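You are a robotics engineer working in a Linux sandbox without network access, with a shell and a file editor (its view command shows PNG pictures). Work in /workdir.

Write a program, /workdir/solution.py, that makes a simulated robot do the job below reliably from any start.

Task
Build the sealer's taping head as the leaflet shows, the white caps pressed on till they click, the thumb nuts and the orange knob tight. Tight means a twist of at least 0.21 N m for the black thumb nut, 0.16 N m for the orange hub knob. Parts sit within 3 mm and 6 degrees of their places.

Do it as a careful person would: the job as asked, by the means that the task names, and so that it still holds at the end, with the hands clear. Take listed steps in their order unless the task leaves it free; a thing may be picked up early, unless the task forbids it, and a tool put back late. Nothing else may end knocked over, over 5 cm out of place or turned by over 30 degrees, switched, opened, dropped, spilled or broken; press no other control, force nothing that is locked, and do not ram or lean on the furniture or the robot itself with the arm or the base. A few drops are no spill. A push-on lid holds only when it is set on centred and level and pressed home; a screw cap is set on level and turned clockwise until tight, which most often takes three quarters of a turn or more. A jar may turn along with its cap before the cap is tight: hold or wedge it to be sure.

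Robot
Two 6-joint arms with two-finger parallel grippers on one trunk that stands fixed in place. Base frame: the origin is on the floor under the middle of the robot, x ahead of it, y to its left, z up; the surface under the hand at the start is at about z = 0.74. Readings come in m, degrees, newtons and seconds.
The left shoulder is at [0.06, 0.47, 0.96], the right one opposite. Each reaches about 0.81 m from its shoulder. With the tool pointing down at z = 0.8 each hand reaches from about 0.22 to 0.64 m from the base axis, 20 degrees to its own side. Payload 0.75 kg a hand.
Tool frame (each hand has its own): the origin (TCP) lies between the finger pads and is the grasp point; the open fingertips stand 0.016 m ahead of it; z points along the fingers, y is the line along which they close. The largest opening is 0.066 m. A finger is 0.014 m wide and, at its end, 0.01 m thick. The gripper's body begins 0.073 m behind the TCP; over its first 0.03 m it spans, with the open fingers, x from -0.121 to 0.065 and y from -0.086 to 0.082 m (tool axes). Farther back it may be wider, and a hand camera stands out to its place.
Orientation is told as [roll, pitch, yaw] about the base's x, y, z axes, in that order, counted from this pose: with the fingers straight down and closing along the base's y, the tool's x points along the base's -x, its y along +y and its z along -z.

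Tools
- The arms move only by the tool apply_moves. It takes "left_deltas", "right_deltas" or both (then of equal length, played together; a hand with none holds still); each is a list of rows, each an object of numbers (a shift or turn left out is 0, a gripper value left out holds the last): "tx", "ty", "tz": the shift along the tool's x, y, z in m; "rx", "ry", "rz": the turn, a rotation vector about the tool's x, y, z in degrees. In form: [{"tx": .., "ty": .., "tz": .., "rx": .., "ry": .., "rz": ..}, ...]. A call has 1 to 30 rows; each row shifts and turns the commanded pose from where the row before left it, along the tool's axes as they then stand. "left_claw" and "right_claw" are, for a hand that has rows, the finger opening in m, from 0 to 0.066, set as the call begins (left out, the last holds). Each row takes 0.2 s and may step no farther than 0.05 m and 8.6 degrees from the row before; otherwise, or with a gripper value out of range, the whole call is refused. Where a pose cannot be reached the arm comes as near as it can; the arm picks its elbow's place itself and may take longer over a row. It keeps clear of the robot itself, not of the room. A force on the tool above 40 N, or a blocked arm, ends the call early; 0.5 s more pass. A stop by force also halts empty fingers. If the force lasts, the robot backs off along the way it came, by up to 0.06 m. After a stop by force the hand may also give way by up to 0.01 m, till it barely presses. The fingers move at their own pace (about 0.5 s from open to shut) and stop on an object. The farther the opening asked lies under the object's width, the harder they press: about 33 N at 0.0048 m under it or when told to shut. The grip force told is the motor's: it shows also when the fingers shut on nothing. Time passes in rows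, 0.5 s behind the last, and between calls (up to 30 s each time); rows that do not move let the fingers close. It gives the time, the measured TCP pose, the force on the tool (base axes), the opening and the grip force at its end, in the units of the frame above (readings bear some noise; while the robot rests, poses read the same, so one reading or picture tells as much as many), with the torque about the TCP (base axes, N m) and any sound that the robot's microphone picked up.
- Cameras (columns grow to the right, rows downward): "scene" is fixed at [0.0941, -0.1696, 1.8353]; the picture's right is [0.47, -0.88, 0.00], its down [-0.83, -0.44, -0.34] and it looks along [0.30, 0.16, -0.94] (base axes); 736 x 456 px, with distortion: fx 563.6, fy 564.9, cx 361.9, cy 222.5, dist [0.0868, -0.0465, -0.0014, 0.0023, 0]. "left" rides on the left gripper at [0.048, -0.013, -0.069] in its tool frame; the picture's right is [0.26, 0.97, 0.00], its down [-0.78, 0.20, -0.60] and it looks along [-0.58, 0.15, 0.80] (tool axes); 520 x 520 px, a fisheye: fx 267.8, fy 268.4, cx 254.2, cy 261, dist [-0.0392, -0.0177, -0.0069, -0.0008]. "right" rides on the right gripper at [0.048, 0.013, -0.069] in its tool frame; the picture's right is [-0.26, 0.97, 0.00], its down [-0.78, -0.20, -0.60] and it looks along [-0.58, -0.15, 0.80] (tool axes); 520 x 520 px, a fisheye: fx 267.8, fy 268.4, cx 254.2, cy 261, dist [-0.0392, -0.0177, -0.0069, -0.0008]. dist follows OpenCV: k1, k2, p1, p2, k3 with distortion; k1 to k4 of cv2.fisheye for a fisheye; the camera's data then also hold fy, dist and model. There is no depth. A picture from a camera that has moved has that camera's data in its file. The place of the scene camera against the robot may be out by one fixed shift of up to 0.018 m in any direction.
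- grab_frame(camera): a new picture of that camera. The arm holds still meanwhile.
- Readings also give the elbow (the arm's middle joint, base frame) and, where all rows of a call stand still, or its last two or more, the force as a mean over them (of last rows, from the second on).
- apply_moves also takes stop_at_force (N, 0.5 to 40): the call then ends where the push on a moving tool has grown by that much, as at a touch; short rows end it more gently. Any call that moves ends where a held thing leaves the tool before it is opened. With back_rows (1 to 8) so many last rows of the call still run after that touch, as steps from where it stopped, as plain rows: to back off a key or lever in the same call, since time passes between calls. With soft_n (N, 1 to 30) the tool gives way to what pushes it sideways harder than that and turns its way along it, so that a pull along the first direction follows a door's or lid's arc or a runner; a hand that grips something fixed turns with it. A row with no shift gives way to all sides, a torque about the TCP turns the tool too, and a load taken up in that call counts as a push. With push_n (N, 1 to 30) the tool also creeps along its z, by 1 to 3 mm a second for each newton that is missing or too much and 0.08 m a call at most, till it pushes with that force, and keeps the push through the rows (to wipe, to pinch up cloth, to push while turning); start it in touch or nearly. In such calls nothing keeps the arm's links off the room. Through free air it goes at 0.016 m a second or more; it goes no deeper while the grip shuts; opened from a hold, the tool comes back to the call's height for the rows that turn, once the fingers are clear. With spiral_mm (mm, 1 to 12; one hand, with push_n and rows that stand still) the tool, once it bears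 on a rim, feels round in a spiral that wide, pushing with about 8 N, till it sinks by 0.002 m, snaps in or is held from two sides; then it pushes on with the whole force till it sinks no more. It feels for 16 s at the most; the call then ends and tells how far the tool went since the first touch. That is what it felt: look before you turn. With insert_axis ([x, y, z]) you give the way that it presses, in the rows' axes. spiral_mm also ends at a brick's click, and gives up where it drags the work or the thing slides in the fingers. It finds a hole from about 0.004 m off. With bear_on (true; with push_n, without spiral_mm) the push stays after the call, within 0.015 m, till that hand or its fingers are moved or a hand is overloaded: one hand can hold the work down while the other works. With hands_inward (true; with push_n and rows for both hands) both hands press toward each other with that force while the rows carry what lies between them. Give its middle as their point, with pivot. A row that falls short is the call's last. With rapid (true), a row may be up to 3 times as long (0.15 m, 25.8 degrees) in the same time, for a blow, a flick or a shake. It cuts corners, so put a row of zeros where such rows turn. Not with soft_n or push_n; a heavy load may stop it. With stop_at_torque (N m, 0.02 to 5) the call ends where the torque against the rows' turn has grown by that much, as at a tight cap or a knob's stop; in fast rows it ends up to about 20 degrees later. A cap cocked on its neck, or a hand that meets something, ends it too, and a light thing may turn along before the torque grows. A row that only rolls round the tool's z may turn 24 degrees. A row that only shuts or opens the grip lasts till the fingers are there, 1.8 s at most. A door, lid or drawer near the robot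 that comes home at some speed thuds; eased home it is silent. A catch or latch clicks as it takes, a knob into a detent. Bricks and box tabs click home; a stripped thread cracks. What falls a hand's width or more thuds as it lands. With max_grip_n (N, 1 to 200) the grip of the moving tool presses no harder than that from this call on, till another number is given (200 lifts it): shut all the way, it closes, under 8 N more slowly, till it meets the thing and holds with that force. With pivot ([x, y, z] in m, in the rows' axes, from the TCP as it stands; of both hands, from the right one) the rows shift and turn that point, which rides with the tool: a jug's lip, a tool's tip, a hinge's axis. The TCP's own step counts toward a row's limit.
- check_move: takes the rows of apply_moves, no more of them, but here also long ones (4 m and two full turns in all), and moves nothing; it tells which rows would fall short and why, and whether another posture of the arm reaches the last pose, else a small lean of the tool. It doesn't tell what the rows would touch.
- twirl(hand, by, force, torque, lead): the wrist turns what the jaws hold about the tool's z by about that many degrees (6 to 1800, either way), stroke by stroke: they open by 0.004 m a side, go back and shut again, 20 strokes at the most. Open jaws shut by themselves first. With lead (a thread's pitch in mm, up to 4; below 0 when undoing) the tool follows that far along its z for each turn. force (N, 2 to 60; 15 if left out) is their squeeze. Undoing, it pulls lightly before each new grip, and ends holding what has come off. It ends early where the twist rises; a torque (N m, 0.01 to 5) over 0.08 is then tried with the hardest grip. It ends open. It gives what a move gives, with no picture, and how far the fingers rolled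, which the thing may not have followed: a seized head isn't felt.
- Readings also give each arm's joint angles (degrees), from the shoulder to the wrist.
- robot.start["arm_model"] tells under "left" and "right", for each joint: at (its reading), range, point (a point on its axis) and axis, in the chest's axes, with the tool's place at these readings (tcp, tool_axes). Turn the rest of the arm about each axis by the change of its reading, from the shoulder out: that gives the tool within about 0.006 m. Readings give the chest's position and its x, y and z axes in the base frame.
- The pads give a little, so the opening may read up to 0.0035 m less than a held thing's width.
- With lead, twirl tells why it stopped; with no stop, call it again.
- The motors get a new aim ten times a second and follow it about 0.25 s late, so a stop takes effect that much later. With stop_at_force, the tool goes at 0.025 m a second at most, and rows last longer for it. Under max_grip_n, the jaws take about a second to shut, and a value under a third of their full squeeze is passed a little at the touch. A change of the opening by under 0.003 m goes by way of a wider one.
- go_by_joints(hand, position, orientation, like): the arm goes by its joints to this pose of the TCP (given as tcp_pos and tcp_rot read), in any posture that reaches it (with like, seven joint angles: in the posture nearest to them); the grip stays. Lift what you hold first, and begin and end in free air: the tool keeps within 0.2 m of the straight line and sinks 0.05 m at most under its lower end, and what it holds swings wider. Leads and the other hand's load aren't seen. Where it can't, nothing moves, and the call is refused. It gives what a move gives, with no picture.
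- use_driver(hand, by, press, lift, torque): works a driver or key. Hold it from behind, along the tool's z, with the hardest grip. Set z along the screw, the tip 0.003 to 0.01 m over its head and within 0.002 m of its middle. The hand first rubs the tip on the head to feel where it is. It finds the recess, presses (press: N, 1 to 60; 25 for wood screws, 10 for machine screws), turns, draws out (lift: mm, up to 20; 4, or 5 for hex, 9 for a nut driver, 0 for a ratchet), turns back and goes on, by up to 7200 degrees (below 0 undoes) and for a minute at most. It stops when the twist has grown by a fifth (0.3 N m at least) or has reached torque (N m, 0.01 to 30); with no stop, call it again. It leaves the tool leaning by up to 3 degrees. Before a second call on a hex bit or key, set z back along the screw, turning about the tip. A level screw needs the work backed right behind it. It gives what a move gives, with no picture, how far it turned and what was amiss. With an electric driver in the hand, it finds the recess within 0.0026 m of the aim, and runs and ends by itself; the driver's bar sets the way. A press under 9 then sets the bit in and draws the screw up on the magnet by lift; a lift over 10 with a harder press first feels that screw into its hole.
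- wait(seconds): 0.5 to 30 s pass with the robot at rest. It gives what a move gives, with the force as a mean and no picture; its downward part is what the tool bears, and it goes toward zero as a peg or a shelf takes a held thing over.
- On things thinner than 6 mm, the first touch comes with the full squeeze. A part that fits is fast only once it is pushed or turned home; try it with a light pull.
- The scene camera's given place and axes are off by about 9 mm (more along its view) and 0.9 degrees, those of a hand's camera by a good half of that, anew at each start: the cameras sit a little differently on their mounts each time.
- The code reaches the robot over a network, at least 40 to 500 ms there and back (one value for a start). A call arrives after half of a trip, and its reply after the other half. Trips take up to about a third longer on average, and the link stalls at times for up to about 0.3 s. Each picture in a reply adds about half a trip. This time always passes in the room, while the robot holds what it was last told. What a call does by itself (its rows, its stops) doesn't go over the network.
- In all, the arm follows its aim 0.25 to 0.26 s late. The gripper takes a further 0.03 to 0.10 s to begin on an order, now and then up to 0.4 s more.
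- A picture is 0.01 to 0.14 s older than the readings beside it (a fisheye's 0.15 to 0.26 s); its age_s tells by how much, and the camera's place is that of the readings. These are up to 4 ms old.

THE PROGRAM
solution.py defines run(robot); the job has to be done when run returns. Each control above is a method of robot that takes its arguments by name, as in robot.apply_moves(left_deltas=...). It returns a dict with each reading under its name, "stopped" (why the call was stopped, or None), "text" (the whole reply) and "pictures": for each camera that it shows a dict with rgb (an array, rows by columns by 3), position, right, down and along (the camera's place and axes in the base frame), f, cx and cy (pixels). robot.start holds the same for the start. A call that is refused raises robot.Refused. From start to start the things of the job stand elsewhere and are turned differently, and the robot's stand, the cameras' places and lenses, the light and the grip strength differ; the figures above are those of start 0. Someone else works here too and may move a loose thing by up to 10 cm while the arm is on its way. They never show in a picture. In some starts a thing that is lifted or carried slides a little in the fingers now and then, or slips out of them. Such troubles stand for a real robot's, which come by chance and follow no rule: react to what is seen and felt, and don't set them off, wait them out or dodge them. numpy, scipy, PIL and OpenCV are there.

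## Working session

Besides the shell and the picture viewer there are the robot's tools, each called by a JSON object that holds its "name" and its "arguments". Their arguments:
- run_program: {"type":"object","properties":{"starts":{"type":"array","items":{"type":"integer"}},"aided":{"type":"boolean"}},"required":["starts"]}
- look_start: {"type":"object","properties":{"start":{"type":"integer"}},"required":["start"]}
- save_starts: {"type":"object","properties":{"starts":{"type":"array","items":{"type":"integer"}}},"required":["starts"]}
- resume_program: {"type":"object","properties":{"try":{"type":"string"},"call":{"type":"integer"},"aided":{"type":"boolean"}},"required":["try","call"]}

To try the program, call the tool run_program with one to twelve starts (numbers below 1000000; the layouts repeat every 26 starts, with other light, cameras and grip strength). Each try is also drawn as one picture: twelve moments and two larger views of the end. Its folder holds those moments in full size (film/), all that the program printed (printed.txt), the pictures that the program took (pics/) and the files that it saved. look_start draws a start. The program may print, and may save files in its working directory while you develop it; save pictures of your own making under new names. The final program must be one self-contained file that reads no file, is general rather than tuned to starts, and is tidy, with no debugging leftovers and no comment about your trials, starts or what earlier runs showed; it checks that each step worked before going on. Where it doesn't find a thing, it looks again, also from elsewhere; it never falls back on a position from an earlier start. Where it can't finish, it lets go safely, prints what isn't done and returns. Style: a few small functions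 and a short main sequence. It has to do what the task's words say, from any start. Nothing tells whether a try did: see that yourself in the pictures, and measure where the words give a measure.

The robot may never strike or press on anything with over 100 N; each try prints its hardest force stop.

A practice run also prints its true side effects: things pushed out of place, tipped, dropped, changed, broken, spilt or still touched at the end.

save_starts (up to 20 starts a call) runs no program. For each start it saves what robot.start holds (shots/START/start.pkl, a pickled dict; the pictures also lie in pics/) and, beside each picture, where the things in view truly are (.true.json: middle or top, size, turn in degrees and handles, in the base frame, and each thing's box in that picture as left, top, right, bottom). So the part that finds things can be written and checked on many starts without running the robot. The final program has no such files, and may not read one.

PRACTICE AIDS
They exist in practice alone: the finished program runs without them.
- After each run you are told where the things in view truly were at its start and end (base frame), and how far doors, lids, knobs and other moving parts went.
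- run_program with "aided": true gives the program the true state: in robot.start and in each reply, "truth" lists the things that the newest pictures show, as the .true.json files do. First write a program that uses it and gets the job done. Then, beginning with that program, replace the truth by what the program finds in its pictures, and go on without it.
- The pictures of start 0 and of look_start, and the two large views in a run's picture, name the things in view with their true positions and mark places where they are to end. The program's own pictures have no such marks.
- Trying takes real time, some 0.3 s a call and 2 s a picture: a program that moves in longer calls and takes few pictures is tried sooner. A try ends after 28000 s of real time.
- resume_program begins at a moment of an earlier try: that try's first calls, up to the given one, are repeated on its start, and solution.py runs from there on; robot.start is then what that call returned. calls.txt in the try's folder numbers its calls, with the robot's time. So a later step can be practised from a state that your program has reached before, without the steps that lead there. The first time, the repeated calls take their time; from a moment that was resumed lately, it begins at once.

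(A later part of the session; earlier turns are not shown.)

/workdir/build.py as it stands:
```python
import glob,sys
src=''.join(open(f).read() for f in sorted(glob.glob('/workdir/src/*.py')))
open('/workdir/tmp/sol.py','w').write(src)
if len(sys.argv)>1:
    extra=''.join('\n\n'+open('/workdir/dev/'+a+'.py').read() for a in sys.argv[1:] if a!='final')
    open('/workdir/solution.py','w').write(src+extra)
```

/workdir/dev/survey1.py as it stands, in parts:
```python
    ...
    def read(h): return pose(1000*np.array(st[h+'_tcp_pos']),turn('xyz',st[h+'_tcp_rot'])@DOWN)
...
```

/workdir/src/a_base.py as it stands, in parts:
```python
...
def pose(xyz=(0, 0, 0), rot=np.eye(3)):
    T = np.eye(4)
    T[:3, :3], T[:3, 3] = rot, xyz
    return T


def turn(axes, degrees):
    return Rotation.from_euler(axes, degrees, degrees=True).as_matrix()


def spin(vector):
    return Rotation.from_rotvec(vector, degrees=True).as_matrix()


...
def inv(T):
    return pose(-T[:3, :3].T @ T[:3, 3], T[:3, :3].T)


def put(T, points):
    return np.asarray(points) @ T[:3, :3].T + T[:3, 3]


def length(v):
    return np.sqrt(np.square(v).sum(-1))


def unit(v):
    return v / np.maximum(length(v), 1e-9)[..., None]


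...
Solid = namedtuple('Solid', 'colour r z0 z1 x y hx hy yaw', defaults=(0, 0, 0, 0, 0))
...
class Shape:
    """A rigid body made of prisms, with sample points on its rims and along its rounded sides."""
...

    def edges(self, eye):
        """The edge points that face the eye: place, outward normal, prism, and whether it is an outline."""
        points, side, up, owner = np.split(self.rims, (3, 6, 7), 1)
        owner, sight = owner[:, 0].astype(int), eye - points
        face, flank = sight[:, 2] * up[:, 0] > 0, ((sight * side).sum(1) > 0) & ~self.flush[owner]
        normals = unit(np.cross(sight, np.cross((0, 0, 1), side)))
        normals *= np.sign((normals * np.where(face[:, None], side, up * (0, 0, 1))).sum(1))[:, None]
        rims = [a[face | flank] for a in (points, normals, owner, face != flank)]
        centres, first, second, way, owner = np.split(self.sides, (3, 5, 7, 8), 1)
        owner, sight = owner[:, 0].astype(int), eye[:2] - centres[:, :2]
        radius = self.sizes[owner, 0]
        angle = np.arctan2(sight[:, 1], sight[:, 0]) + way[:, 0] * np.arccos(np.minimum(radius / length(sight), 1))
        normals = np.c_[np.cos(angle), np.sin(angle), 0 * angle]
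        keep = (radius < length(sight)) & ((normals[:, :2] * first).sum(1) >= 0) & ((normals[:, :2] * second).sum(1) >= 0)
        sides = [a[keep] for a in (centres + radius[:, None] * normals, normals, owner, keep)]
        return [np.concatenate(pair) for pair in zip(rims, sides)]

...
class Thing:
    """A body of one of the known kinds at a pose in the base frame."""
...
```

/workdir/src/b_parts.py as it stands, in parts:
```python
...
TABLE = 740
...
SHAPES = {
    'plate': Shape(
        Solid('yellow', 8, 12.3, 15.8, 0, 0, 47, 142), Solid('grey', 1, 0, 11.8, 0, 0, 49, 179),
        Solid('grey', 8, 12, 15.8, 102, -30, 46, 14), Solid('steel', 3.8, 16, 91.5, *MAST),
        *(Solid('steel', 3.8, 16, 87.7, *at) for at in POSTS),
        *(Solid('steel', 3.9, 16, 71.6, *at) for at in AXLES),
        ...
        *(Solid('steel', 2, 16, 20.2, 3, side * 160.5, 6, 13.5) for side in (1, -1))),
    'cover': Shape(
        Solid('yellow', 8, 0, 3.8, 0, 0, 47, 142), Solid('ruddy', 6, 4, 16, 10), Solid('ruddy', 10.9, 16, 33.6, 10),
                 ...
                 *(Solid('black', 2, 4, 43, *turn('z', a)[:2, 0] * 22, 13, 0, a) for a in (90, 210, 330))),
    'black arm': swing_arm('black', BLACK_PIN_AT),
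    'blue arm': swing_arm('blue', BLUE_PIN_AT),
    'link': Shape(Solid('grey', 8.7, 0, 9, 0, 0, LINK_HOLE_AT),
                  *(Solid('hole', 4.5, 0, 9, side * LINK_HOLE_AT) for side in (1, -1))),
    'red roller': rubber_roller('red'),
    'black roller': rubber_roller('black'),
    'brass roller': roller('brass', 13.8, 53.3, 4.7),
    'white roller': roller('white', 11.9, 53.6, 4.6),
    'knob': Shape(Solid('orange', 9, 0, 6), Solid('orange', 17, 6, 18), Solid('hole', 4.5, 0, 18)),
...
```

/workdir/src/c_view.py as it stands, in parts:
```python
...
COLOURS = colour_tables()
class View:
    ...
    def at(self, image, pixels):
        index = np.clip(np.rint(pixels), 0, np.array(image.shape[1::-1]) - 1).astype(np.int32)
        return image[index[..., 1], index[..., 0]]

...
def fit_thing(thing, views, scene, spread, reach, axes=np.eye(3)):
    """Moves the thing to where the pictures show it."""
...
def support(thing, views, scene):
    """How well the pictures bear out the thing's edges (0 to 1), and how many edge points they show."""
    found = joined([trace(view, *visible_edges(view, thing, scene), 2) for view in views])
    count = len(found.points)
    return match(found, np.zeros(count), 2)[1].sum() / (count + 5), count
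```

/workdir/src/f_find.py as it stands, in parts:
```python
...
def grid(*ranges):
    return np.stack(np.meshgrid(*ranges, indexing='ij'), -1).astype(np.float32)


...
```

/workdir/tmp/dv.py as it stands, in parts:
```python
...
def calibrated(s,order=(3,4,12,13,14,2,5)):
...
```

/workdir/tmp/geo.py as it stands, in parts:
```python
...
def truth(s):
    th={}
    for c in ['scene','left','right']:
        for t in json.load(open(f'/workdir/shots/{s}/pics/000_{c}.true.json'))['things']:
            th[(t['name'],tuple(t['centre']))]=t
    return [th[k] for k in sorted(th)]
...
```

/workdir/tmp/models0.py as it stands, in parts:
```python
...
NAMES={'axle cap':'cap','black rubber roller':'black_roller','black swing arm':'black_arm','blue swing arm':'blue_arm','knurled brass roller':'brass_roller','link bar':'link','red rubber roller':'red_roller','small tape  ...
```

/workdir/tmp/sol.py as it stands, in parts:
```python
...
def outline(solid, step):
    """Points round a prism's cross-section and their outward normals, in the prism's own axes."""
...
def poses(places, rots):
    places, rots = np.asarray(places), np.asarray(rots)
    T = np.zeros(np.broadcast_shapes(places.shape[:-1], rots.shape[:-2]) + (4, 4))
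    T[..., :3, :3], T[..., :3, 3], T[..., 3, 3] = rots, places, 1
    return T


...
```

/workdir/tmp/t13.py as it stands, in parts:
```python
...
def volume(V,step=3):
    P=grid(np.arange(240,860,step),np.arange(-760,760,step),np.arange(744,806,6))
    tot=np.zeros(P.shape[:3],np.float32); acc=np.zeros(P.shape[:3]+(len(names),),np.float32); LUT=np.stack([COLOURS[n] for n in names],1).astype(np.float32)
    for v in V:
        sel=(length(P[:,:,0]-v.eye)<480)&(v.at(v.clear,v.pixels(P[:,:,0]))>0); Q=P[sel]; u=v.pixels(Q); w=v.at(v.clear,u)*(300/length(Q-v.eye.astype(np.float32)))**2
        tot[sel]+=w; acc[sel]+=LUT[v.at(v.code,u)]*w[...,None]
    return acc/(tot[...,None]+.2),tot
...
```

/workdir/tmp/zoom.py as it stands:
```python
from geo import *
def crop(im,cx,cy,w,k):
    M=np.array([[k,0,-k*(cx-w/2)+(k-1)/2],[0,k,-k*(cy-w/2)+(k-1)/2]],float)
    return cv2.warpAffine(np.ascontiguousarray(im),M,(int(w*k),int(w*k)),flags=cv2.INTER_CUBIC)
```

```bash
cd /workdir; python3 - <<'E'
s=open('src/b_parts.py').read()
s=s.replace("""    'cover': Shape(""","""    'board': Shape(Solid('wood', .5, 0, 10, 0, 0, 164.5, 99.5),
                   *(Solid('wood', 3, 10, 26, x, y) for x in (0, 66, 132) for y in (-66, 0, 66))),
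    'leaflet': Shape(Solid('white', .5, 0, 2, 0, 0, 148, 210)),
    'rack': Shape(*(Solid('white', .5, 0, 16, x, 0, 6.5, 84.5) for x in (67, -67)), Solid('white', .5, 0, 6, 0, 0, 60, 12)),
    'cover': Shape(""")
open('src/b_parts.py','w').write(s)
E
cat >> src/f_find.py <<'E'


UPRIGHT, LYING, UPTURNED = (turn('y', angle) for angle in (0, 90, 180))
CYLINDER = [(UPRIGHT, 0), (LYING, 180)]
ONE_SIDED = [(UPRIGHT, 0), (UPTURNED, 0), (LYING, 360)]
# For each kind: how many there are, and the ways it can rest with the range of yaws in which each looks different.
STOCK = {
    'board': (1, [(UPRIGHT, 360)]), 'leaflet': (1, [(turn('y', -62), 360)]), 'cover': (1, [(UPRIGHT, 360)]),
    'roll': (1, [(UPRIGHT, 0)]), 'hub': (1, [(UPRIGHT, 120)]),
    'black arm': (1, [(UPRIGHT, 360)]), 'blue arm': (1, [(UPRIGHT, 360)]),
    'link': (1, [(UPRIGHT, 180)]), 'rack': (1, [(UPRIGHT, 180)]),
    'red roller': (1, CYLINDER), 'black roller': (1, CYLINDER), 'brass roller': (1, CYLINDER), 'knob': (1, ONE_SIDED),
    'white roller': (2, CYLINDER), 'nut': (3, ONE_SIDED), 'cap': (2, ONE_SIDED), 'tube': (3, CYLINDER)}
LEVELS = np.array((TABLE, TABLE + 10, TABLE + 16))


class Volume:
    """For each cell of a box and each colour, the share of the views that see this colour there."""
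    CELL = 3
    CHANNELS = ['yellow', 'brass', 'red', 'orange', 'blue', 'wood', 'brown', 'black', 'white', 'grey']

    def __init__(self, views, low, high):
        self.low = np.array(low, float)
        self.cells = grid(*(np.arange(a, b, self.CELL) for a, b in zip(low, high)))
        self.shares = np.zeros(self.cells.shape[:3] + (len(self.CHANNELS),), np.uint8)
        table = np.stack([COLOURS[c] * 255 for c in self.CHANNELS], 1).astype(np.uint8)
        for k in range(0, len(self.cells), 16):
            cells = self.cells[k:k + 16]
            total, weights = np.zeros(self.shares[k:k + 16].shape, np.float32), np.zeros(cells.shape[:3], np.float32)
            for view in views:
                near = (length(cells[:, :, 0] - view.eye) < 480) & (view.at(view.clear, view.pixels(cells[:, :, 0])) > 0)
                pixels = view.pixels(cells[near])
                weight = view.at(view.clear, pixels) * np.float32(300 / length(cells[near] - view.eye)) ** 2
                weights[near] += weight
                total[near] += table[view.at(view.code, pixels)] * weight[..., None]
            self.shares[k:k + 16] = total / (weights[..., None] + .2)

    def clear(self, thing, margin=4):
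        """Empties the cells in and under a thing that is accounted for."""
        near = length(self.cells[:, :, 0, :2] - thing.centre[:2]) < thing.shape.radius + margin
        cells, shares = self.cells[near], self.shares[near]
        inside = thing.shape.distance(put(inv(thing.T), cells)) < margin
        shares[np.logical_or.accumulate(inside[:, ::-1], 1)[:, ::-1]] = 0
        self.shares[near] = shares

    def guesses(self, kind, count):
        """The poses, best first, at which the colours inside a thing of this kind fit and those round it do not."""
        shape, found = SHAPES[kind], []
        colour = shape.solids[0].colour.replace('steel', 'grey')
        shares = np.pad(self.shares[..., self.CHANNELS.index(colour)], 1)
        inside, outside = shape.probes()
        anchors = np.argwhere(shares > 110)
        anchors = anchors[np.random.default_rng(0).permutation(len(anchors))[:6000]]
        for rest, span in STOCK[kind][1]:
            lowest = (shape.rims[:, :3] @ rest.T)[:, 2].min()
            seen = inside[(inside @ rest.T)[:, 2] - lowest < 64]
            first = seen[(seen @ rest.T)[:, 2].argmax()]
            for yaw in np.arange(0, span or 1, min(400 / shape.radius, 20)):
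                rot = turn('z', yaw) @ rest
                places = self.low + self.CELL * (anchors - 1) - rot @ first
                keep = abs(places[:, 2] + lowest - TABLE - 13) < 16
                places, cells, score = places[keep], anchors[keep], 0
                for points, weight in ((seen[::4], .3), (seen, .7), (outside, -.7)):
                    index = cells[:, None] + np.rint((points - first) @ rot.T / self.CELL).astype(int)
                    index = np.clip(index, 0, np.array(shares.shape) - 1)
                    score = score + weight * shares[index[..., 0], index[..., 1], index[..., 2]].mean(1) / 255
                    best = np.argsort(-score)[:600]
                    places, cells, score = places[best], cells[best], score[best]
                found += [(s, pose(p, rot)) for s, p in zip(score[:60], places)]
        found.sort(key=lambda f: -f[0])
        chosen = []
        for score, T in found[:4000]:
            centre = put(T, shape.centre)
            if all(length(centre - c) > 12 or abs(T[:3, 2] @ U[:3, 2] - 1) > .3 or
                   (shape.radius > 55 and T[:3, 0] @ U[:3, 0] < 0) for _, U, c in chosen):
                chosen.append((score, T, centre))
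            if len(chosen) == count:
                break
        return [(score, T) for score, T, _ in chosen]


def views_of(thing, views, count=5):
    """The views that show the thing largest."""
    points = put(thing.T, thing.shape.rims[::4, :3])
    worth = [view.at(view.clear, view.pixels(points)).mean() / length(thing.centre - view.eye) ** 2 for view in views]
    return [views[k] for k in np.argsort(worth)[::-1][:count] if worth[k] > 0] or views[:1]


def settle(thing, views, scene):
    """Fits a thing freely; if it then stands or lies nearly level on a known surface, takes it to be exactly so."""
    lean = min(10, 500 / thing.shape.radius)
    fit_thing(thing, views, scene, (5, 5, 5, lean, lean, 8), 10 if thing.shape.radius < 70 else 20)
    axis = thing.T[:3, 2]
    level = np.array((0, 0, np.sign(axis[2]))) if abs(axis[2]) > .7 else unit(axis * (1, 1, 0))
    T = pose(thing.centre, spin(np.degrees(np.cross(axis, level))) @ thing.T[:3, :3]) @ pose(-thing.shape.centre)
    drop = LEVELS - put(T, thing.shape.rims[:, :3])[:, 2].min()
    drop = drop[abs(drop).argmin()]
    thing.level = abs(drop) < 2.5 and length(axis - level) * thing.shape.radius < 1.5
    if thing.level:
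        thing.T = pose((0, 0, drop)) @ T
        fit_thing(thing, views, scene, (2, 2, .1, .1, .1, 3), 3)


def find(kind, count, volume, views, scene):
    """Adds to the scene the things of this kind that the views bear out, up to count of them."""
    tried = []
    for score, T in volume.guesses(kind, 3 + 4 * count):
        thing = Thing(kind, T)
        thing.views = views_of(thing, views, 5 if thing.shape.radius < 100 else 8)
        settle(thing, thing.views, scene)
        thing.score, thing.support = score, support(thing, thing.views, scene)[0]
        tried.append(thing)
    found = []
    for thing in sorted(tried, key=lambda t: -t.support - t.score / 3):
        if all(other.shape.distance(put(inv(other.T), thing.centre)) > 2 for other in found):
            found.append(thing)
    for thing in found[:count]:
        scene.append(thing)
        volume.clear(thing)
    return found
E
python3 - <<'E'
s=open('/workdir/src/a_base.py').read()
s=s.replace('''    def edges(self, eye):''','''    def distance(self, points):
        """How far the points are from the body, below zero inside it."""
        least = np.inf
        for (r, z0, z1, hx, hy), frame in zip(self.sizes[~self.flush], self.frames[~self.flush]):
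            local = put(inv(frame), points)
            across = abs(local[..., :2]) - (hx, hy)
            across = length(np.maximum(across, 0)) + np.minimum(across.max(-1), 0) - r
            along = np.maximum(z0 - local[..., 2], local[..., 2] - z1)
            outside = np.hypot(np.maximum(across, 0), np.maximum(along, 0))
            least = np.minimum(least, outside + np.minimum(np.maximum(across, along), 0))
        return least

    def probes(self):
        """Points just inside the parts that have the body's main colour, and points a little outside it."""
        points, side, up, owner = np.split(self.rims, (3, 6, 7), 1)
        owner = owner[:, 0].astype(int)
        main, depth = self.colours[owner] == self.colours[0], np.diff(self.sizes[owner, 1:3])
        inside = np.vstack([(points - 2 * side - up * (0, 0, 1) * d)[main] for d in (1, depth / 3)])
        outside = np.vstack([(points + 5 * side - up * (0, 0, 1) * depth / 4)[main], (points - 3 * side + up * (0, 0, 6))[main]])
        outside = outside[self.distance(outside) > 3]
        return [a[np.random.default_rng(0).permutation(len(a))[:60]] for a in (inside, outside)]

    def edges(self, eye):''')
open('/workdir/src/a_base.py','w').write(s)
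E
python3 build.py; cd tmp; cat > t16.py <<'E'
from dv import *
def describe(t):
    ax=t.T[:3,2]; return '(%4.0f %4.0f %3.0f t%3.0f%s s%.2f c%.2f)'%(*t.centre,np.degrees(np.arccos(np.clip(ax[2],-1,1))),'L' if t.level else ' ',t.support,t.score)
if __name__=='__main__':
  for s in map(int,sys.argv[1:]):
    V,plate,M=calibrated(s); V=[v for k,v in enumerate(V) if k%16!=15]; t0=time.time()
    vol=Volume(V,(240,-760,742),(860,760,810)); scene=[plate]; vol.clear(plate); print(s,'vol %.1f'%(time.time()-t0))
    for kind,(n,_) in STOCK.items():
        t0=time.time(); F=find(kind,n,vol,V,scene)
        print('%-12s %.1f'%(kind,time.time()-t0),' '.join(describe(t) for t in F[:n]),'|',' '.join(describe(t) for t in F[n:n+1]))
    pickle.dump([(t.kind,t.T) for t in scene],open(f'scene{s}.pkl','wb'))
E
(python3 t16.py 17 > a.txt 2>&1 & python3 t16.py 20 > b.txt 2>&1; wait); cat a.txt b.txt
```

```text
17 vol 2.9
board        2.3 ( 481 -375 752 t  1  s0.30 c0.47) | ( 448 -375 757 t  3  s0.18 c0.37)
leaflet      1.3 ( 760  -33 874 t 62  s0.49 c0.82) | ( 585 -807 841 t 44  s0.34 c0.81)
cover        1.9 ( 430  -49 767 t  0L s0.35 c0.60) | ( 623  425 772 t  7  s0.36 c0.44)
roll         0.4 ( 559  -42 800 t  1  s0.06 c0.39) | ( 357  657 765 t  3  s0.03 c0.41)
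hub          1.1 ( 599 -142 773 t  0L s0.37 c0.53) | 
black arm    1.1 ( 352  177 773 t  0L s0.47 c0.67) | ( 304  154 773 t  0L s0.26 c0.54)
blue arm     0.9 ( 530  148 773 t  0L s0.49 c0.69) | ( 533  151 773 t  0L s0.33 c0.46)
link         0.7 ( 260 -585 746 t  2  s0.24 c0.62) | ( 652 -707 744 t  0L s0.21 c0.59)
rack         1.0 ( 714  675 738 t  6  s0.12 c0.54) | ( 713  675 741 t  4  s0.12 c0.49)
red roller   0.5 ( 544 -309 775 t  0L s0.74 c0.58) | 
black roller 0.5 ( 619 -555 765 t  0L s0.75 c0.60) | ( 570 -145 771 t 80  s0.09 c0.52)
brass roller 0.4 ( 399  -57 775 t 83  s0.17 c0.54) | ( 399  -21 770 t 85  s0.16 c0.55)
knob         0.4 ( 476 -381 759 t  0L s0.36 c0.49) | 
white roller 0.5 ( 258 -587 778 t 10  s0.17 c0.68) ( 259 -518 791 t 11  s0.19 c0.59) | ( 258 -607 776 t  7  s0.16 c0.64)
nut          0.8 ( 710 -362 748 t  5  s0.61 c0.66) ( 625 -229 753 t177  s0.36 c0.71) ( 603 -115 754 t 90L s0.18 c0.64) | ( 615 -121 754 t 90L s0.12 c0.63)
cap          0.5 ( 513  425 749 t 90L s0.33 c0.63) ( 616  253 763 t108  s0.19 c0.62) | ( 528  284 765 t 90L s0.19 c0.60)
tube         0.6 ( 740 -239 778 t 13  s0.17 c0.70) ( 260  541 772 t  3  s0.13 c0.71) ( 263    1 775 t  2  s0.12 c0.70) | ( 283  605 771 t  3  s0.09 c0.67)
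20 vol 3.0
board        2.1 ( 431 -326 752 t  1  s0.33 c0.37) | ( 407 -327 756 t  3  s0.19 c0.37)
leaflet      1.2 ( 473 -762 835 t 41  s0.42 c0.83) | ( 473 -805 846 t 63  s0.08 c0.83)
cover        1.8 ( 408  466 773 t  0L s0.60 c0.56) | ( 382   -1 767 t  0L s0.32 c0.44)
roll         0.7 ( 541   71 764 t  0L s0.49 c0.49) | 
hub          1.0 ( 572 -143 773 t  0L s0.36 c0.52) | 
black arm    1.0 ( 407  209 773 t  0L s0.42 c0.65) | ( 407  209 773 t  0L s0.41 c0.61)
blue arm     0.7 ( 267   39 773 t  0L s0.45 c0.63) | ( 267   39 773 t  0L s0.45 c0.46)
link         0.5 ( 652 -748 738 t 11  s0.04 c0.70) | ( 454 -750 744 t  0L s0.00 c0.74)
rack         1.1 ( 726  101 760 t  8  s0.17 c0.48) | ( 748 -173 762 t  7  s0.15 c0.48)
red roller   0.4 ( 272 -509 765 t  0L s0.52 c0.54) | 
black roller 0.5 ( 435 -524 765 t  0L s0.72 c0.55) | ( 545 -147 768 t  9  s0.12 c0.43)
brass roller 0.3 ( 357  119 759 t102  s0.09 c0.51) | ( 418  439 770 t 75  s0.08 c0.51)
knob         0.3 ( 417 -422 759 t  0L s0.39 c0.55) | 
white roller 0.4 ( 397 -655 768 t 13  s0.13 c0.59) ( 494 -659 766 t  5  s0.08 c0.60) | ( 667 -661 780 t  8  s0.04 c0.60)
nut          0.8 ( 427 -312 758 t  0L s0.49 c0.63) ( 281 -317 758 t  0L s0.47 c0.65) ( 575 -112 751 t 63  s0.18 c0.65) | ( 578 -173 754 t 90L s0.15 c0.69)
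cap          0.5 ( 450 -215 749 t 90L s0.48 c0.79) ( 366  330 749 t 90L s0.27 c0.61) | ( 317 -184 754 t167  s0.16 c0.59)
tube         0.6 ( 711   84 784 t 14  s0.15 c0.69) ( 495  649 769 t 14  s0.13 c0.67) ( 853 -650 768 t 14  s0.10 c0.72) | ( 245 -721 780 t  6  s0.09 c0.67)
```

```bash
cd /workdir; python3 - <<'E'
s=open('src/f_find.py').read()
a=s.index("class Volume:"); b=s.index("def views_of")
s=s[:a]+'''class Volume:
    """For each cell of a box and each colour, the share of the views that see this colour there."""
    CELL = 3
    CHANNELS = ['green', 'brass', 'red', 'orange', 'blue', 'wood', 'brown', 'black', 'white', 'grey']
    ALIKE = {'yellow': ['brass'], 'steel': ['grey', 'white'], 'grey': ['grey', 'white'], 'white': ['white', 'grey'],
             'bush': ['white', 'grey'], 'core': ['wood'], 'ruddy': ['red', 'orange'], 'hole': []}

    def __init__(self, views, low, high):
        self.low = np.array(low, float)
        self.cells = grid(*(np.arange(a, b, self.CELL) for a, b in zip(low, high)))
        self.shares = np.zeros(self.cells.shape[:3] + (len(self.CHANNELS),), np.uint8)
        table = np.stack([COLOURS[c] * 255 for c in self.CHANNELS], 1).astype(np.uint8)
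        for k in range(0, len(self.cells), 16):
            cells = self.cells[k:k + 16]
            total, weights = np.zeros(self.shares[k:k + 16].shape, np.float32), np.zeros(cells.shape[:3], np.float32)
            for view in views:
                near = (length(cells[:, :, 0] - view.eye) < 480) & (view.at(view.clear, view.pixels(cells[:, :, 0])) > 0)
                pixels = view.pixels(cells[near])
                weight = view.at(view.clear, pixels) * np.float32(300 / length(cells[near] - view.eye)) ** 2
                weights[near] += weight
                total[near] += table[view.at(view.code, pixels)] * weight[..., None]
            self.shares[k:k + 16] = total / (weights[..., None] + .2)
        green = cv2.erode(np.uint8(self.shares[:, :, 0, 0] > 150), np.ones((5, 5)))
        self.on_table = cv2.fillConvexPoly(0 * green, cv2.convexHull(cv2.findNonZero(green)), 1)
        self.open = self.shares * cv2.dilate(self.on_table, np.ones((7, 7)))[..., None, None]

    def channels(self, colour):
        return [self.CHANNELS.index(c) for c in self.ALIKE.get(colour, [colour])]

    def explain(self, thing):
        """Takes a thing's own colours out of the cells above and below it."""
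        for solid, frame in zip(thing.shape.solids, thing.shape.frames):
            ring = outline(solid._replace(r=solid.r + 3), 2)[0]
            points = put(thing.T @ frame, [(*p, z) for p in ring for z in (solid.z0, solid.z1)])
            hull = cv2.convexHull(np.rint((points - self.low)[:, 1::-1] / self.CELL).astype(np.int32))
            under = cv2.fillConvexPoly(0 * self.on_table, hull, 1) > 0
            for channel in self.channels(solid.colour):
                self.open[under, :, channel] = 0

    def guesses(self, kind, count):
        """The poses, best first, at which the colours inside a thing of this kind fit and those round it do not."""
        shape, found = SHAPES[kind], []
        channel = self.channels(shape.solids[0].colour)[0]
        fresh, seen = (np.ascontiguousarray(a[..., channel]) for a in (self.open, self.shares))
        anchors = np.random.default_rng(0).permutation(np.argwhere(fresh > 110))[:20000]

        def share(volume, cells, offsets):
            index = np.clip(cells[:, None] + np.rint(offsets / self.CELL).astype(int), 0, np.array(volume.shape) - 1)
            return volume[index[..., 0], index[..., 1], index[..., 2]].mean(1) / 255

        for rest, span in STOCK[kind][1]:
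            lowest = (shape.rims[:, :3] @ rest[2]).min()
            inside, outside = (p[p @ rest[2] - lowest < 66] @ rest.T for p in shape.probes())
            first = inside[inside[:, 2].argmax()]
            resting = anchors[abs(self.low[2] + self.CELL * anchors[:, 2] - first[2] + lowest - TABLE - 12) < 15]
            for yaw in np.arange(0, span or 1, min(400 / shape.radius, 20)):
                rot, cells = turn('z', yaw), resting
                for probes, keep in ((8, 400), (60, 60)):
                    score = share(fresh, cells, (inside[:probes] - first) @ rot.T)
                    score -= .8 * share(seen, cells, (outside[:probes] - first) @ rot.T)
                    best = np.argsort(-score)[:keep]
                    cells, score = cells[best], score[best]
                found += zip(score, poses(self.low + self.CELL * cells - rot @ first, rot @ rest))
        chosen = []
        for score, T in sorted(found, key=lambda f: -f[0])[:3000]:
            if len(chosen) < count and not any(alike(shape, T, other) for _, other in chosen):
                chosen.append((score, T))
        return chosen


def alike(shape, one, other):
    axis = 0 if shape.radius > 55 else 2
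    return length(put(one, shape.centre) - put(other, shape.centre)) < 12 and one[:3, axis] @ other[:3, axis] > .7


'''+s[b:]
s=s.replace("volume.clear(thing)","volume.explain(thing)")
open('src/f_find.py','w').write(s)
E
python3 build.py; cd tmp; sed -i 's/vol.clear/vol.explain/' t16.py; (python3 t16.py 17 > a.txt 2>&1 & python3 t16.py 20 > b.txt 2>&1; wait); cat a.txt b.txt
```

```text
17 vol 2.3
board        2.2 ( 426 -375 757 t  3  s0.15 c0.28) | ( 495 -340 765 t 12  s0.09 c0.29)
leaflet      2.2 ( 953  130 907 t 64  s0.11 c0.47) | (1055 -169 874 t 64  s0.08 c0.50)
cover        1.7 ( 623  426 771 t  8  s0.58 c0.34) | 
roll         0.6 ( 578    9 764 t  0L s0.46 c0.27) | ( 541 -106 778 t  3  s0.06 c0.19)
hub          0.9 ( 599 -142 773 t  0L s0.37 c0.38) | ( 611 -569 772 t 11  s0.08 c0.33)
black arm    0.9 ( 352  177 773 t  0L s0.47 c0.37) | ( 352  177 773 t  0L s0.47 c0.36)
blue arm     0.8 ( 530  148 773 t  0L s0.49 c0.44) | ( 530  148 773 t  0L s0.49 c0.32)
link         1.0 ( 532  283 762 t  2  s0.39 c0.43) | ( 691 -129 749 t  2  s0.30 c0.36)
rack         1.5 ( 747 -232 763 t  7  s0.16 c0.32) | ( 835 -142 779 t 19  s0.09 c0.30)
red roller   0.6 ( 544 -309 775 t  0L s0.75 c0.41) | 
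black roller 0.5 ( 619 -555 765 t  0L s0.75 c0.39) | 
brass roller 0.4 ( 331 -120 767 t  0L s0.56 c0.39) | ( 701 -185 773 t 89  s0.29 c0.37)
knob         0.3 ( 481 -380 760 t 60  s0.20 c0.49) | ( 470 -384 764 t 93  s0.14 c0.46)
white roller 0.7 ( 502 -246 752 t 90L s0.62 c0.56) ( 528 -211 752 t 90L s0.60 c0.52) | ( 847 -222 747 t 84  s0.35 c0.40)
nut          0.8 ( 710 -362 748 t  5  s0.61 c0.57) ( 625 -229 748 t  0L s0.57 c0.54) | 
cap          0.6 ( 517  436 749 t 90L s0.34 c0.63) ( 407 -432 757 t 74  s0.30 c0.61) | ( 435 -553 747 t 79  s0.29 c0.61)
tube         0.7 ( 856 -219 744 t 83  s0.33 c0.45) ( 837 -219 739 t 93  s0.24 c0.43) ( 696   65 748 t 87  s0.21 c0.41) | ( 514  363 747 t 95  s0.19 c0.45)
20 vol 2.3
board        2.3 ( 440 -309 759 t  6  s0.11 c0.30) | ( 464 -287 757 t  8  s0.04 c0.30)
leaflet      2.5 ( 902 -131 874 t 61  s0.13 c0.47) | (1048 -124 869 t 63  s0.10 c0.52)
cover        2.1 ( 408  466 773 t  0L s0.60 c0.49) | ( 367  477 773 t  0L s0.23 c0.36)
roll         0.7 ( 541   71 764 t  0L s0.49 c0.30) | 
hub          0.9 ( 572 -143 773 t  0L s0.36 c0.42) | ( 421 -529 776 t 12  s0.07 c0.35)
black arm    1.0 ( 407  209 773 t  0L s0.42 c0.38) | ( 407  209 773 t  0L s0.41 c0.35)
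blue arm     0.7 ( 267   39 773 t  0L s0.45 c0.46) | ( 267   39 773 t  0L s0.45 c0.39)
link         0.9 ( 431  330 762 t  6  s0.40 c0.41) | 
rack         1.2 ( 806   61 773 t 18  s0.10 c0.29) | ( 840   75 747 t 16  s0.09 c0.30)
red roller   0.4 ( 272 -509 765 t  0L s0.52 c0.39) | 
black roller 0.4 ( 434 -525 764 t 90L s0.16 c0.43) | 
brass roller 0.4 ( 694 -156 774 t 77  s0.28 c0.36) | ( 693  -46 787 t 90  s0.20 c0.36)
knob         0.3 ( 419 -428 760 t 74  s0.22 c0.49) | ( 417 -416 763 t 79  s0.15 c0.51)
white roller 0.7 ( 299 -190 752 t 90L s0.52 c0.64) ( 259 -448 767 t  0L s0.49 c0.38) | ( 687 -194 752 t 90L s0.35 c0.38)
nut          1.0 ( 427 -312 758 t  0L s0.49 c0.60) ( 282 -318 761 t  5  s0.43 c0.61) ( 328 -234 761 t 95  s0.26 c0.56) | 
cap          0.8 ( 450 -215 749 t 90L s0.49 c0.71) ( 499  353 749 t 90L s0.33 c0.59) | ( 371  381 749 t 90L s0.27 c0.58)
tube         0.7 ( 371  386 754 t 94  s0.36 c0.44) ( 396  400 746 t 86  s0.24 c0.44) ( 797  202 745 t 91  s0.22 c0.42) | ( 683 -192 755 t 79  s0.20 c0.47)
```

```bash
cd /workdir; python3 - <<'E'
s=open('src/f_find.py').read()
a=s.index("    def guesses(self"); b=s.index("def alike")
s=s[:a]+'''    def guesses(self, kind, rest, yaws, count):
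        """The poses, best first, at which the colours inside a thing of this kind fit and those round it do not."""
        shape, found = SHAPES[kind], []
        channel = self.channels(shape.solids[0].colour)[0]
        fresh, seen = (np.pad(a[..., channel], 1, mode) for a, mode in ((self.open, 'constant'), (self.shares, 'edge')))

        def share(volume, cells, offsets):
            index = np.clip(cells[:, None] + np.rint(offsets / self.CELL).astype(int) + 1, 1, np.array(volume.shape) - 1)
            return volume[index[..., 0], index[..., 1], index[..., 2]].mean(1) / 255

        lowest = (shape.rims[:, :3] @ rest[2]).min()
        inside, outside = shape.probes(rest)
        first = inside[inside[:, 2].argmax()]
        anchors = np.argwhere(self.open[..., channel] > 110)
        feet = self.low[2] + self.CELL * anchors[:, 2] - first[2] + lowest
        anchors = anchors[abs(feet[:, None] - (LEVELS if shape.radius < 170 else TABLE)).reshape(-1, 3 if shape.radius < 170 else 1).min(1) <= 1.5]
        for yaw in yaws:
            rot, cells = turn('z', yaw), anchors
            for probes, keep in ((8, 600), (80, 60)):
                score = share(fresh, cells, (inside[:probes] - first) @ rot.T)
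                score -= .8 * share(seen, cells, (outside[:probes] - first) @ rot.T)
                best = np.argsort(-score)[:keep]
                cells, score = cells[best], score[best]
            found += zip(score, poses(self.low + self.CELL * cells - rot @ first, rot @ rest))
        chosen = []
        for score, T in sorted(found, key=lambda f: -f[0])[:1500]:
            if len(chosen) < count and score > .15 and not any(alike(shape, T, other) for _, other in chosen):
                chosen.append((score, T))
        return chosen


'''+s[b:]
s=s.replace("anchors = anchors[abs(feet[:, None] - (LEVELS if shape.radius < 170 else TABLE)).reshape(-1, 3 if shape.radius < 170 else 1).min(1) <= 1.5]","anchors = anchors[abs(feet[:, None] - LEVELS[:1 if kind in FURNITURE else 3]).min(1) <= 1.5]")
a=s.index("CYLINDER = "); b=s.index("class Volume")
s=s[:a]+'''CYLINDER = [(UPRIGHT, [0]), (LYING, range(0, 180, 12))]
ONE_SIDED = [(UPRIGHT, [0]), (UPTURNED, [0]), (LYING, range(0, 360, 20))]
ANY_YAW = [(UPRIGHT, range(0, 360, 4))]
# For each kind: how many there are, and the ways it can rest with the yaws at which each looks different.
STOCK = {
    'board': (1, ANY_YAW), 'leaflet': (1, [(turn('y', -62), range(-30, 31, 2))]), 'cover': (1, ANY_YAW),
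    'roll': (1, [(UPRIGHT, [0])]), 'hub': (1, [(UPRIGHT, range(0, 120, 10))]),
    'black arm': (1, ANY_YAW), 'blue arm': (1, ANY_YAW),
    'link': (1, [(UPRIGHT, range(0, 180, 2))]), 'rack': (1, [(UPRIGHT, range(0, 180, 3))]),
    'red roller': (1, CYLINDER), 'black roller': (1, CYLINDER), 'brass roller': (1, CYLINDER), 'knob': (1, ONE_SIDED),
    'white roller': (2, CYLINDER), 'nut': (3, ONE_SIDED), 'cap': (2, ONE_SIDED), 'tube': (3, CYLINDER)}
FURNITURE = ('plate', 'board', 'leaflet', 'rack')
LEVELS = np.array((TABLE, TABLE + 10, TABLE + 16))


'''+s[b:]
s=s.replace("    for score, T in volume.guesses(kind, 3 + 4 * count):\n","    for score, T in [g for rest in STOCK[kind][1] for g in volume.guesses(kind, *rest, 2 + 2 * count)]:\n")
open('src/f_find.py','w').write(s)
s=open('/workdir/src/a_base.py').read()
a=s.index("    def probes("); b=s.index("    def edges(")
s=s[:a]+'''    def probes(self, rot):
        """For the body turned by rot: low points just inside its parts of the main colour, and points beside it."""
        points, side, up, owner = np.split(self.rims, (3, 6, 7), 1)
        owner = owner[:, 0].astype(int)
        main, depth = self.colours[owner] == self.colours[0], np.diff(self.sizes[owner, 1:3]) * up * (0, 0, 1)
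        inside = np.vstack([(points - 2 * side - d)[main] for d in (unit(depth), depth / 3)])
        outside = np.vstack([(points + 5 * side - depth / 4)[main], (points - 3 * side + 6 * unit(depth))[main]])
        beside = abs(np.vstack([side[main], unit(depth)[main]]) @ rot[2]) < .75
        outside = outside[beside & (self.distance(outside) > 3)]
        top = (points @ rot[2]).min() + 66
        return [np.random.default_rng(0).permutation(a[a @ rot[2] < top] @ rot.T)[:80] for a in (inside, outside)]

'''+s[b:]
open('/workdir/src/a_base.py','w').write(s)
E
python3 build.py; cd tmp; (python3 t16.py 17 > a.txt 2>&1 & python3 t16.py 20 > b.txt 2>&1; wait); cat a.txt b.txt
```

```text
17 vol 2.7
board        1.4 ( 480 -375 753 t  0L s0.31 c0.54) | 
leaflet      0.8 ( 760  -33 874 t 62  s0.49 c0.32) | ( 916  -76 890 t 60  s0.15 c0.30)
cover        1.4 ( 623  426 771 t  8  s0.58 c0.58) | 
roll         0.4 ( 578    9 764 t  0L s0.46 c0.31) | ( 599  -54 778 t  6  s0.04 c0.21)
hub          0.6 ( 599 -142 773 t  0L s0.37 c0.39) | 
black arm    0.8 ( 352  177 773 t  0L s0.47 c0.56) | ( 352  177 773 t  0L s0.47 c0.49)
blue arm     0.5 ( 530  148 773 t  0L s0.49 c0.65) | ( 530  148 773 t  0L s0.49 c0.45)
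link         1.4 ( 532  283 762 t  2  s0.39 c0.57) | ( 488  351 747 t  9  s0.24 c0.55)
rack         0.7 ( 556  348 747 t  2  s0.45 c0.49) | ( 556  348 747 t  2  s0.42 c0.26)
red roller   0.5 ( 544 -309 775 t  0L s0.74 c0.45) | 
black roller 0.5 ( 619 -555 765 t  0L s0.75 c0.51) | 
brass roller 0.5 ( 331 -120 767 t  0L s0.56 c0.60) | ( 704 -174 768 t 93  s0.28 c0.37)
knob         0.6 ( 476 -381 759 t  0L s0.36 c0.58) | 
white roller 0.8 ( 528 -211 752 t 90L s0.60 c0.62) ( 502 -246 752 t 90L s0.60 c0.58) | ( 842 -223 750 t 84  s0.26 c0.48)
nut          1.0 ( 710 -362 748 t  5  s0.61 c0.72) ( 625 -229 748 t  0L s0.54 c0.69) ( 328 -226 748 t  0L s0.50 c0.59) | 
cap          0.8 ( 435 -553 746 t  0L s0.46 c0.80) ( 408 -433 756 t  0L s0.45 c0.84) | ( 841 -241 750 t  4  s0.20 c0.43)
tube         0.7 ( 853 -220 747 t 77  s0.28 c0.46) ( 838 -221 759 t 84  s0.22 c0.39) ( 845   92 765 t 81  s0.17 c0.32) | ( 855 -223 781 t  5  s0.17 c0.31)
20 vol 2.6
board        1.3 ( 431 -326 752 t  1  s0.33 c0.53) | 
leaflet      0.9 ( 734   -6 874 t 61  s0.53 c0.31) | ( 859  -32 872 t 60  s0.09 c0.28)
cover        1.7 ( 408  466 773 t  0L s0.60 c0.85) | 
roll         0.4 ( 541   71 764 t  0L s0.49 c0.35) | 
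hub          0.6 ( 572 -143 773 t  0L s0.36 c0.43) | 
black arm    0.8 ( 407  209 773 t  0L s0.42 c0.60) | ( 407  209 773 t  0L s0.42 c0.48)
blue arm     0.4 ( 267   39 773 t  0L s0.45 c0.67) | ( 267   39 773 t  0L s0.45 c0.49)
link         1.3 ( 431  330 762 t  4  s0.39 c0.54) | 
rack         0.7 ( 440  400 746 t  2  s0.42 c0.20) | ( 440  401 747 t  3  s0.41 c0.19)
red roller   0.4 ( 272 -509 765 t  0L s0.52 c0.54) | 
black roller 0.5 ( 435 -524 765 t  0L s0.72 c0.50) | 
brass roller 0.5 ( 306  -77 767 t  0L s0.56 c0.54) | ( 698 -167 773 t 97  s0.20 c0.38)
knob         0.6 ( 417 -422 759 t  0L s0.39 c0.59) | 
white roller 0.7 ( 299 -190 752 t 90L s0.58 c0.76) ( 259 -448 767 t  0L s0.48 c0.59) | ( 832   84 748 t 96  s0.09 c0.42)
nut          0.7 ( 281 -317 758 t  0L s0.47 c0.71) ( 428 -312 758 t  5  s0.46 c0.71) ( 331 -230 758 t  6  s0.48 c0.65) | 
cap          0.9 ( 450 -215 749 t 90L s0.48 c0.80) ( 253 -185 746 t  0L s0.39 c0.83) | ( 845 -200 750 t  4  s0.26 c0.38)
tube         0.8 ( 305 -452 770 t  0L s0.43 c0.45) ( 829  182 741 t 97  s0.34 c0.38) ( 853 -177 745 t 80  s0.30 c0.41) | ( 840  -75 770 t  0L s0.34 c0.28)
```

```bash
cd /workdir; python3 - <<'E'
s=open('/workdir/src/a_base.py').read()
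a=s.index("    def probes("); b=s.index("    def edges(")
s=s[:a]+'''    def probes(self, rot):
        """For the body turned by rot: low points just inside its parts of the main colour, and points beside it."""
        points, side, up, owner = np.split(self.rims, (3, 6, 7), 1)
        owner = owner[:, 0].astype(int)
        main, depth = self.colours[owner] == self.colours[0], np.diff(self.sizes[owner, 1:3]) * up * (0, 0, 1)
        inside, outside = (np.vstack([(points + step * side - d)[main] for d in (unit(depth), depth / 3)]) for step in (-2, 5))
        outside = np.vstack([outside, (points - 3 * side + 6 * unit(depth))[main]])
        beside = abs(np.vstack([side[main], side[main], unit(depth)[main]]) @ rot[2]) < .75
        inside, outside = inside @ rot.T, outside[beside & (self.distance(outside) > 3)] @ rot.T
        if self.colours[0] == 'steel':
            inside = inside[inside[:, 2] > inside[:, 2].max() - 4]
        top = (points @ rot[2]).min() + 66
        return [np.random.default_rng(0).permutation(a[a[:, 2] < top])[:80] for a in (inside, outside)]

'''+s[b:]
open('/workdir/src/a_base.py','w').write(s)
s=open('src/f_find.py').read()
s=s.replace('''        for solid, frame in zip(thing.shape.solids, thing.shape.frames):
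            ring''','''        if thing.kind == 'leaflet':
            local = put(inv(thing.T), self.cells[:, :, 0])
            self.open[(abs(local[..., 1]) < 225) & (local[..., 2] < 15)] = 0
        for solid, frame in zip(thing.shape.solids, thing.shape.frames):
            ring''')
open('src/f_find.py','w').write(s)
E
python3 build.py; cd tmp; (python3 t16.py 5 6 13 14 16 17 > a.txt 2>&1 & python3 t16.py 18 19 20 21 22 24 > b.txt 2>&1; wait); cat > t17.py <<'E'
from dv import *
for s in map(int,sys.argv[1:]):
    S=[Thing(*x) for x in pickle.load(open(f'scene{s}.pkl','rb'))]; pl=S[0].T; true=pose((round(pl[0,3]/50-.6)*50+30,round(pl[1,3]/50)*50,740)); o=''
    for t in truth(s):
        n=NAMES[t['name']].replace('_',' '); c=1000*np.array(t['centre']); C=[x for x in S if x.kind==n]
        if not C: o+=' MISSING '+n; continue
        x=min(C,key=lambda x:length(x.centre-c)); d=put(true@inv(pl),x.centre)-c; tl=np.degrees(np.arccos(x.T[2,2].clip(-1,1)))
        if length(d)>2.5 or min(abs(tl-t['tilt']),abs(180-tl-t['tilt']) if n!='cap' else 99)>2.5: o+=' [%s %s d=%s tilt %.0f/%s]'%(n,c,np.round(d,1),tl,t['tilt'])
    print(s,o)
E
python3 t17.py 5 6 13 14 16 17 18 19 20 21 22 24; grep -E "^(tube|nut|knob|[0-9])" a.txt b.txt -h
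```

```text
5  [cap [313.  13. 747.] d=[-0.4 -0.6 -1.7] tilt 7/0] [link [499. 294. 760.] d=[-0.   0.1  1.8] tilt 3/0]
6  [tube [ 487. -330.  780.] d=[ 0.6  1.6 -0.1] tilt 3/0] [tube [ 787. -277.  770.] d=[0.8 0.5 0.4] tilt 3/0]
13  [tube [ 284. -410.  770.] d=[137.8  55.8   9.8] tilt 0/0]
14  [link [549. 315. 760.] d=[0.2 0.1 1.3] tilt 7/0] [tube [ 289. -465.  770.] d=[336.6  88.6 -22.1] tilt 90/0]
16  [tube [ 387. -206.  758.] d=[ 0.7 -6.6 -0.1] tilt 90/92]
17  [tube [ 387. -210.  782.] d=[  -1.1 -173.    -2.2] tilt 0/0]
18  [tube [ 285. -278.  770.] d=[569.6 482.   -1.3] tilt 15/0] [tube [ 664. -118.  770.] d=[190.6 322.   -1.3] tilt 15/0] [tube [ 672. -207.  770.] d=[182.6 411.   -1.3] tilt 15/0]
19  [link [465. 281. 760.] d=[-0.5  0.2  1.3] tilt 3/0]
20  [link [431. 331. 760.] d=[-1.  -0.1  1.9] tilt 4/0] [tube [ 304. -451.  770.] d=[176.6 285.2  -0.2] tilt 0/0]
21  [white roller [ 555. -509.  751.] d=[ 85.2 -27.8  15.9] tilt 0/90]
22  [link [384. 353. 760.] d=[-0.4 -0.4  2.3] tilt 7/0]
24  [cap [ 370. -225.  747.] d=[ 0.4  0.2 -0.3] tilt 10/0]
5 vol 2.0
knob         0.5 ( 702 -429 752 t  1  s0.44 c0.51) | 
nut          0.9 ( 648 -174 748 t  0L s0.61 c0.70) ( 705 -495 748 t  0L s0.60 c0.72) ( 498 -365 758 t  0L s0.48 c0.66) | 
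tube         0.9 ( 399 -459 780 t  0L s0.50 c0.80) ( 516 -568 770 t  0L s0.44 c0.83) ( 319 -418 780 t  0L s0.48 c0.72) | ( 695  -38 772 t 13  s0.11 c0.63)
6 vol 2.1
knob         0.6 ( 547 -273 759 t  0L s0.40 c0.58) | 
nut          1.1 ( 579 -197 748 t  0L s0.57 c0.72) ( 701 -284 748 t180L s0.46 c0.74) ( 502 -195 754 t 90L s0.30 c0.65) | 
tube         1.6 ( 489 -424 780 t  0L s0.47 c0.81) ( 487 -328 780 t  3  s0.44 c0.86) ( 787 -277 770 t  3  s0.42 c0.75) | ( 788  170 748 t 90L s0.27 c0.40)
13 vol 2.2
knob         0.5 ( 407 -263 754 t 22  s0.41 c0.64) | 
nut          1.1 ( 722 -254 748 t  0L s0.59 c0.70) ( 319 -236 748 t  0L s0.49 c0.66) ( 495 -201 747 t 21  s0.28 c0.49) | 
tube         0.7 ( 423 -354 780 t  0L s0.46 c0.87) ( 727 -388 770 t  0L s0.46 c0.86) ( 847 -221 777 t 15  s0.12 c0.69) | ( 856  231 781 t 14  s0.09 c0.72)
14 vol 2.4
knob         0.6 ( 468 -322 759 t  0L s0.37 c0.60) | 
nut          0.9 ( 491 -422 758 t  0L s0.51 c0.67) ( 379 -533 748 t  7  s0.48 c0.69) ( 282 -307 758 t  8  s0.42 c0.64) | ( 281 -311 743 t171  s0.12 c0.50)
tube         0.8 ( 602 -156 770 t  0L s0.48 c0.86) ( 626 -376 748 t 90L s0.48 c0.83) ( 848 -541 768 t  5  s0.09 c0.73) | ( 845 -377 762 t 13  s0.09 c0.73)
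16 vol 2.2
knob         0.5 ( 407 -420 759 t  0L s0.41 c0.56) | 
nut          0.9 ( 578 -279 758 t  0L s0.49 c0.69) ( 403 -338 757 t  5  s0.48 c0.71) ( 563 -448 754 t 90L s0.36 c0.73) | 
tube         0.8 ( 462 -117 770 t  0L s0.53 c0.91) ( 551 -184 770 t  0L s0.49 c0.86) ( 387 -212 758 t 90L s0.29 c0.45) | ( 846 -558 766 t  8  s0.08 c0.74)
17 vol 2.4
knob         0.5 ( 476 -381 759 t  0L s0.36 c0.56) | 
nut          1.1 ( 710 -362 748 t  5  s0.61 c0.72) ( 625 -229 748 t  0L s0.54 c0.70) ( 328 -226 748 t  0L s0.50 c0.61) | 
tube         0.7 ( 386 -382 780 t  0L s0.46 c0.87) ( 755 -431 770 t  0L s0.39 c0.87) ( 854  242 768 t 15  s0.09 c0.74) | ( 649 -705 745 t 89  s0.20 c0.34)
18 vol 2.0
knob         0.6 ( 592 -296 759 t  0L s0.38 c0.56) | 
nut          0.8 ( 391 -520 748 t  8  s0.48 c0.69) ( 366 -414 758 t  6  s0.47 c0.64) ( 342 -245 748 t  0L s0.44 c0.66) | 
tube         0.7 ( 856  203 769 t 15  s0.15 c0.73) ( 857  221 767 t 17  s0.13 c0.71) ( 850  278 771 t 15  s0.11 c0.72) | ( 853  240 769 t 13  s0.11 c0.72)
19 vol 2.1
knob         0.5 ( 299 -181 751 t  4  s0.36 c0.59) | 
nut          0.9 ( 317 -332 758 t  0L s0.47 c0.70) ( 489 -424 758 t  0L s0.49 c0.63) ( 435 -546 748 t  5  s0.48 c0.64) | 
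tube         0.9 ( 584 -515 770 t  0L s0.43 c0.83) ( 330 -508 748 t 90L s0.38 c0.81) ( 468 -507 748 t 90L s0.32 c0.76) | ( 851  170 774 t  8  s0.11 c0.65)
20 vol 2.4
knob         0.6 ( 417 -422 759 t  0L s0.39 c0.58) | 
nut          0.8 ( 281 -317 758 t  0L s0.47 c0.73) ( 428 -312 758 t  5  s0.46 c0.73) ( 331 -230 758 t  6  s0.48 c0.67) | 
tube         0.8 ( 482 -166 770 t  0L s0.51 c0.85) ( 742 -305 770 t  0L s0.40 c0.88) ( 844  557 763 t 23  s0.11 c0.74) | ( 839 -531 767 t 12  s0.10 c0.73)
21 vol 2.5
knob         0.6 ( 302 -183 751 t  4  s0.33 c0.52) | ( 286 -170 752 t  6  s0.07 c0.22)
nut          0.9 ( 453 -427 758 t  0L s0.53 c0.64) ( 407 -511 748 t  0L s0.49 c0.68) ( 435 -285 758 t  6  s0.48 c0.68) | 
tube         0.8 ( 358 -121 770 t  0L s0.54 c0.86) ( 342 -516 770 t  0L s0.44 c0.81) ( 706 -234 770 t  0L s0.42 c0.81) | ( 480  301 751 t 84  s0.37 c0.31)
22 vol 2.3
knob         0.5 ( 471 -302 759 t  0L s0.28 c0.40) | 
nut          1.0 ( 338  -80 748 t  5  s0.50 c0.68) ( 328   96 748 t 10  s0.46 c0.67) ( 331 -159 749 t  6  s0.45 c0.62) | 
tube         0.8 ( 639 -223 780 t  0L s0.48 c0.80) ( 318 -458 770 t  0L s0.46 c0.77) ( 763 -425 770 t  0L s0.41 c0.86) | ( 359  688 746 t108  s0.35 c0.33)
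24 vol 2.6
knob         0.6 ( 493 -207 756 t 37  s0.37 c0.42) | 
nut          1.0 ( 497 -414 758 t  0L s0.58 c0.69) ( 688 -393 748 t  0L s0.54 c0.58) ( 590 -264 750 t 11  s0.47 c0.65) | 
tube         0.7 ( 630 -392 780 t  0L s0.51 c0.88) ( 466 -293 780 t  0L s0.52 c0.84) ( 334 -226 770 t  0L s0.47 c0.86) | ( 654 -705 744 t 93  s0.20 c0.36)
```

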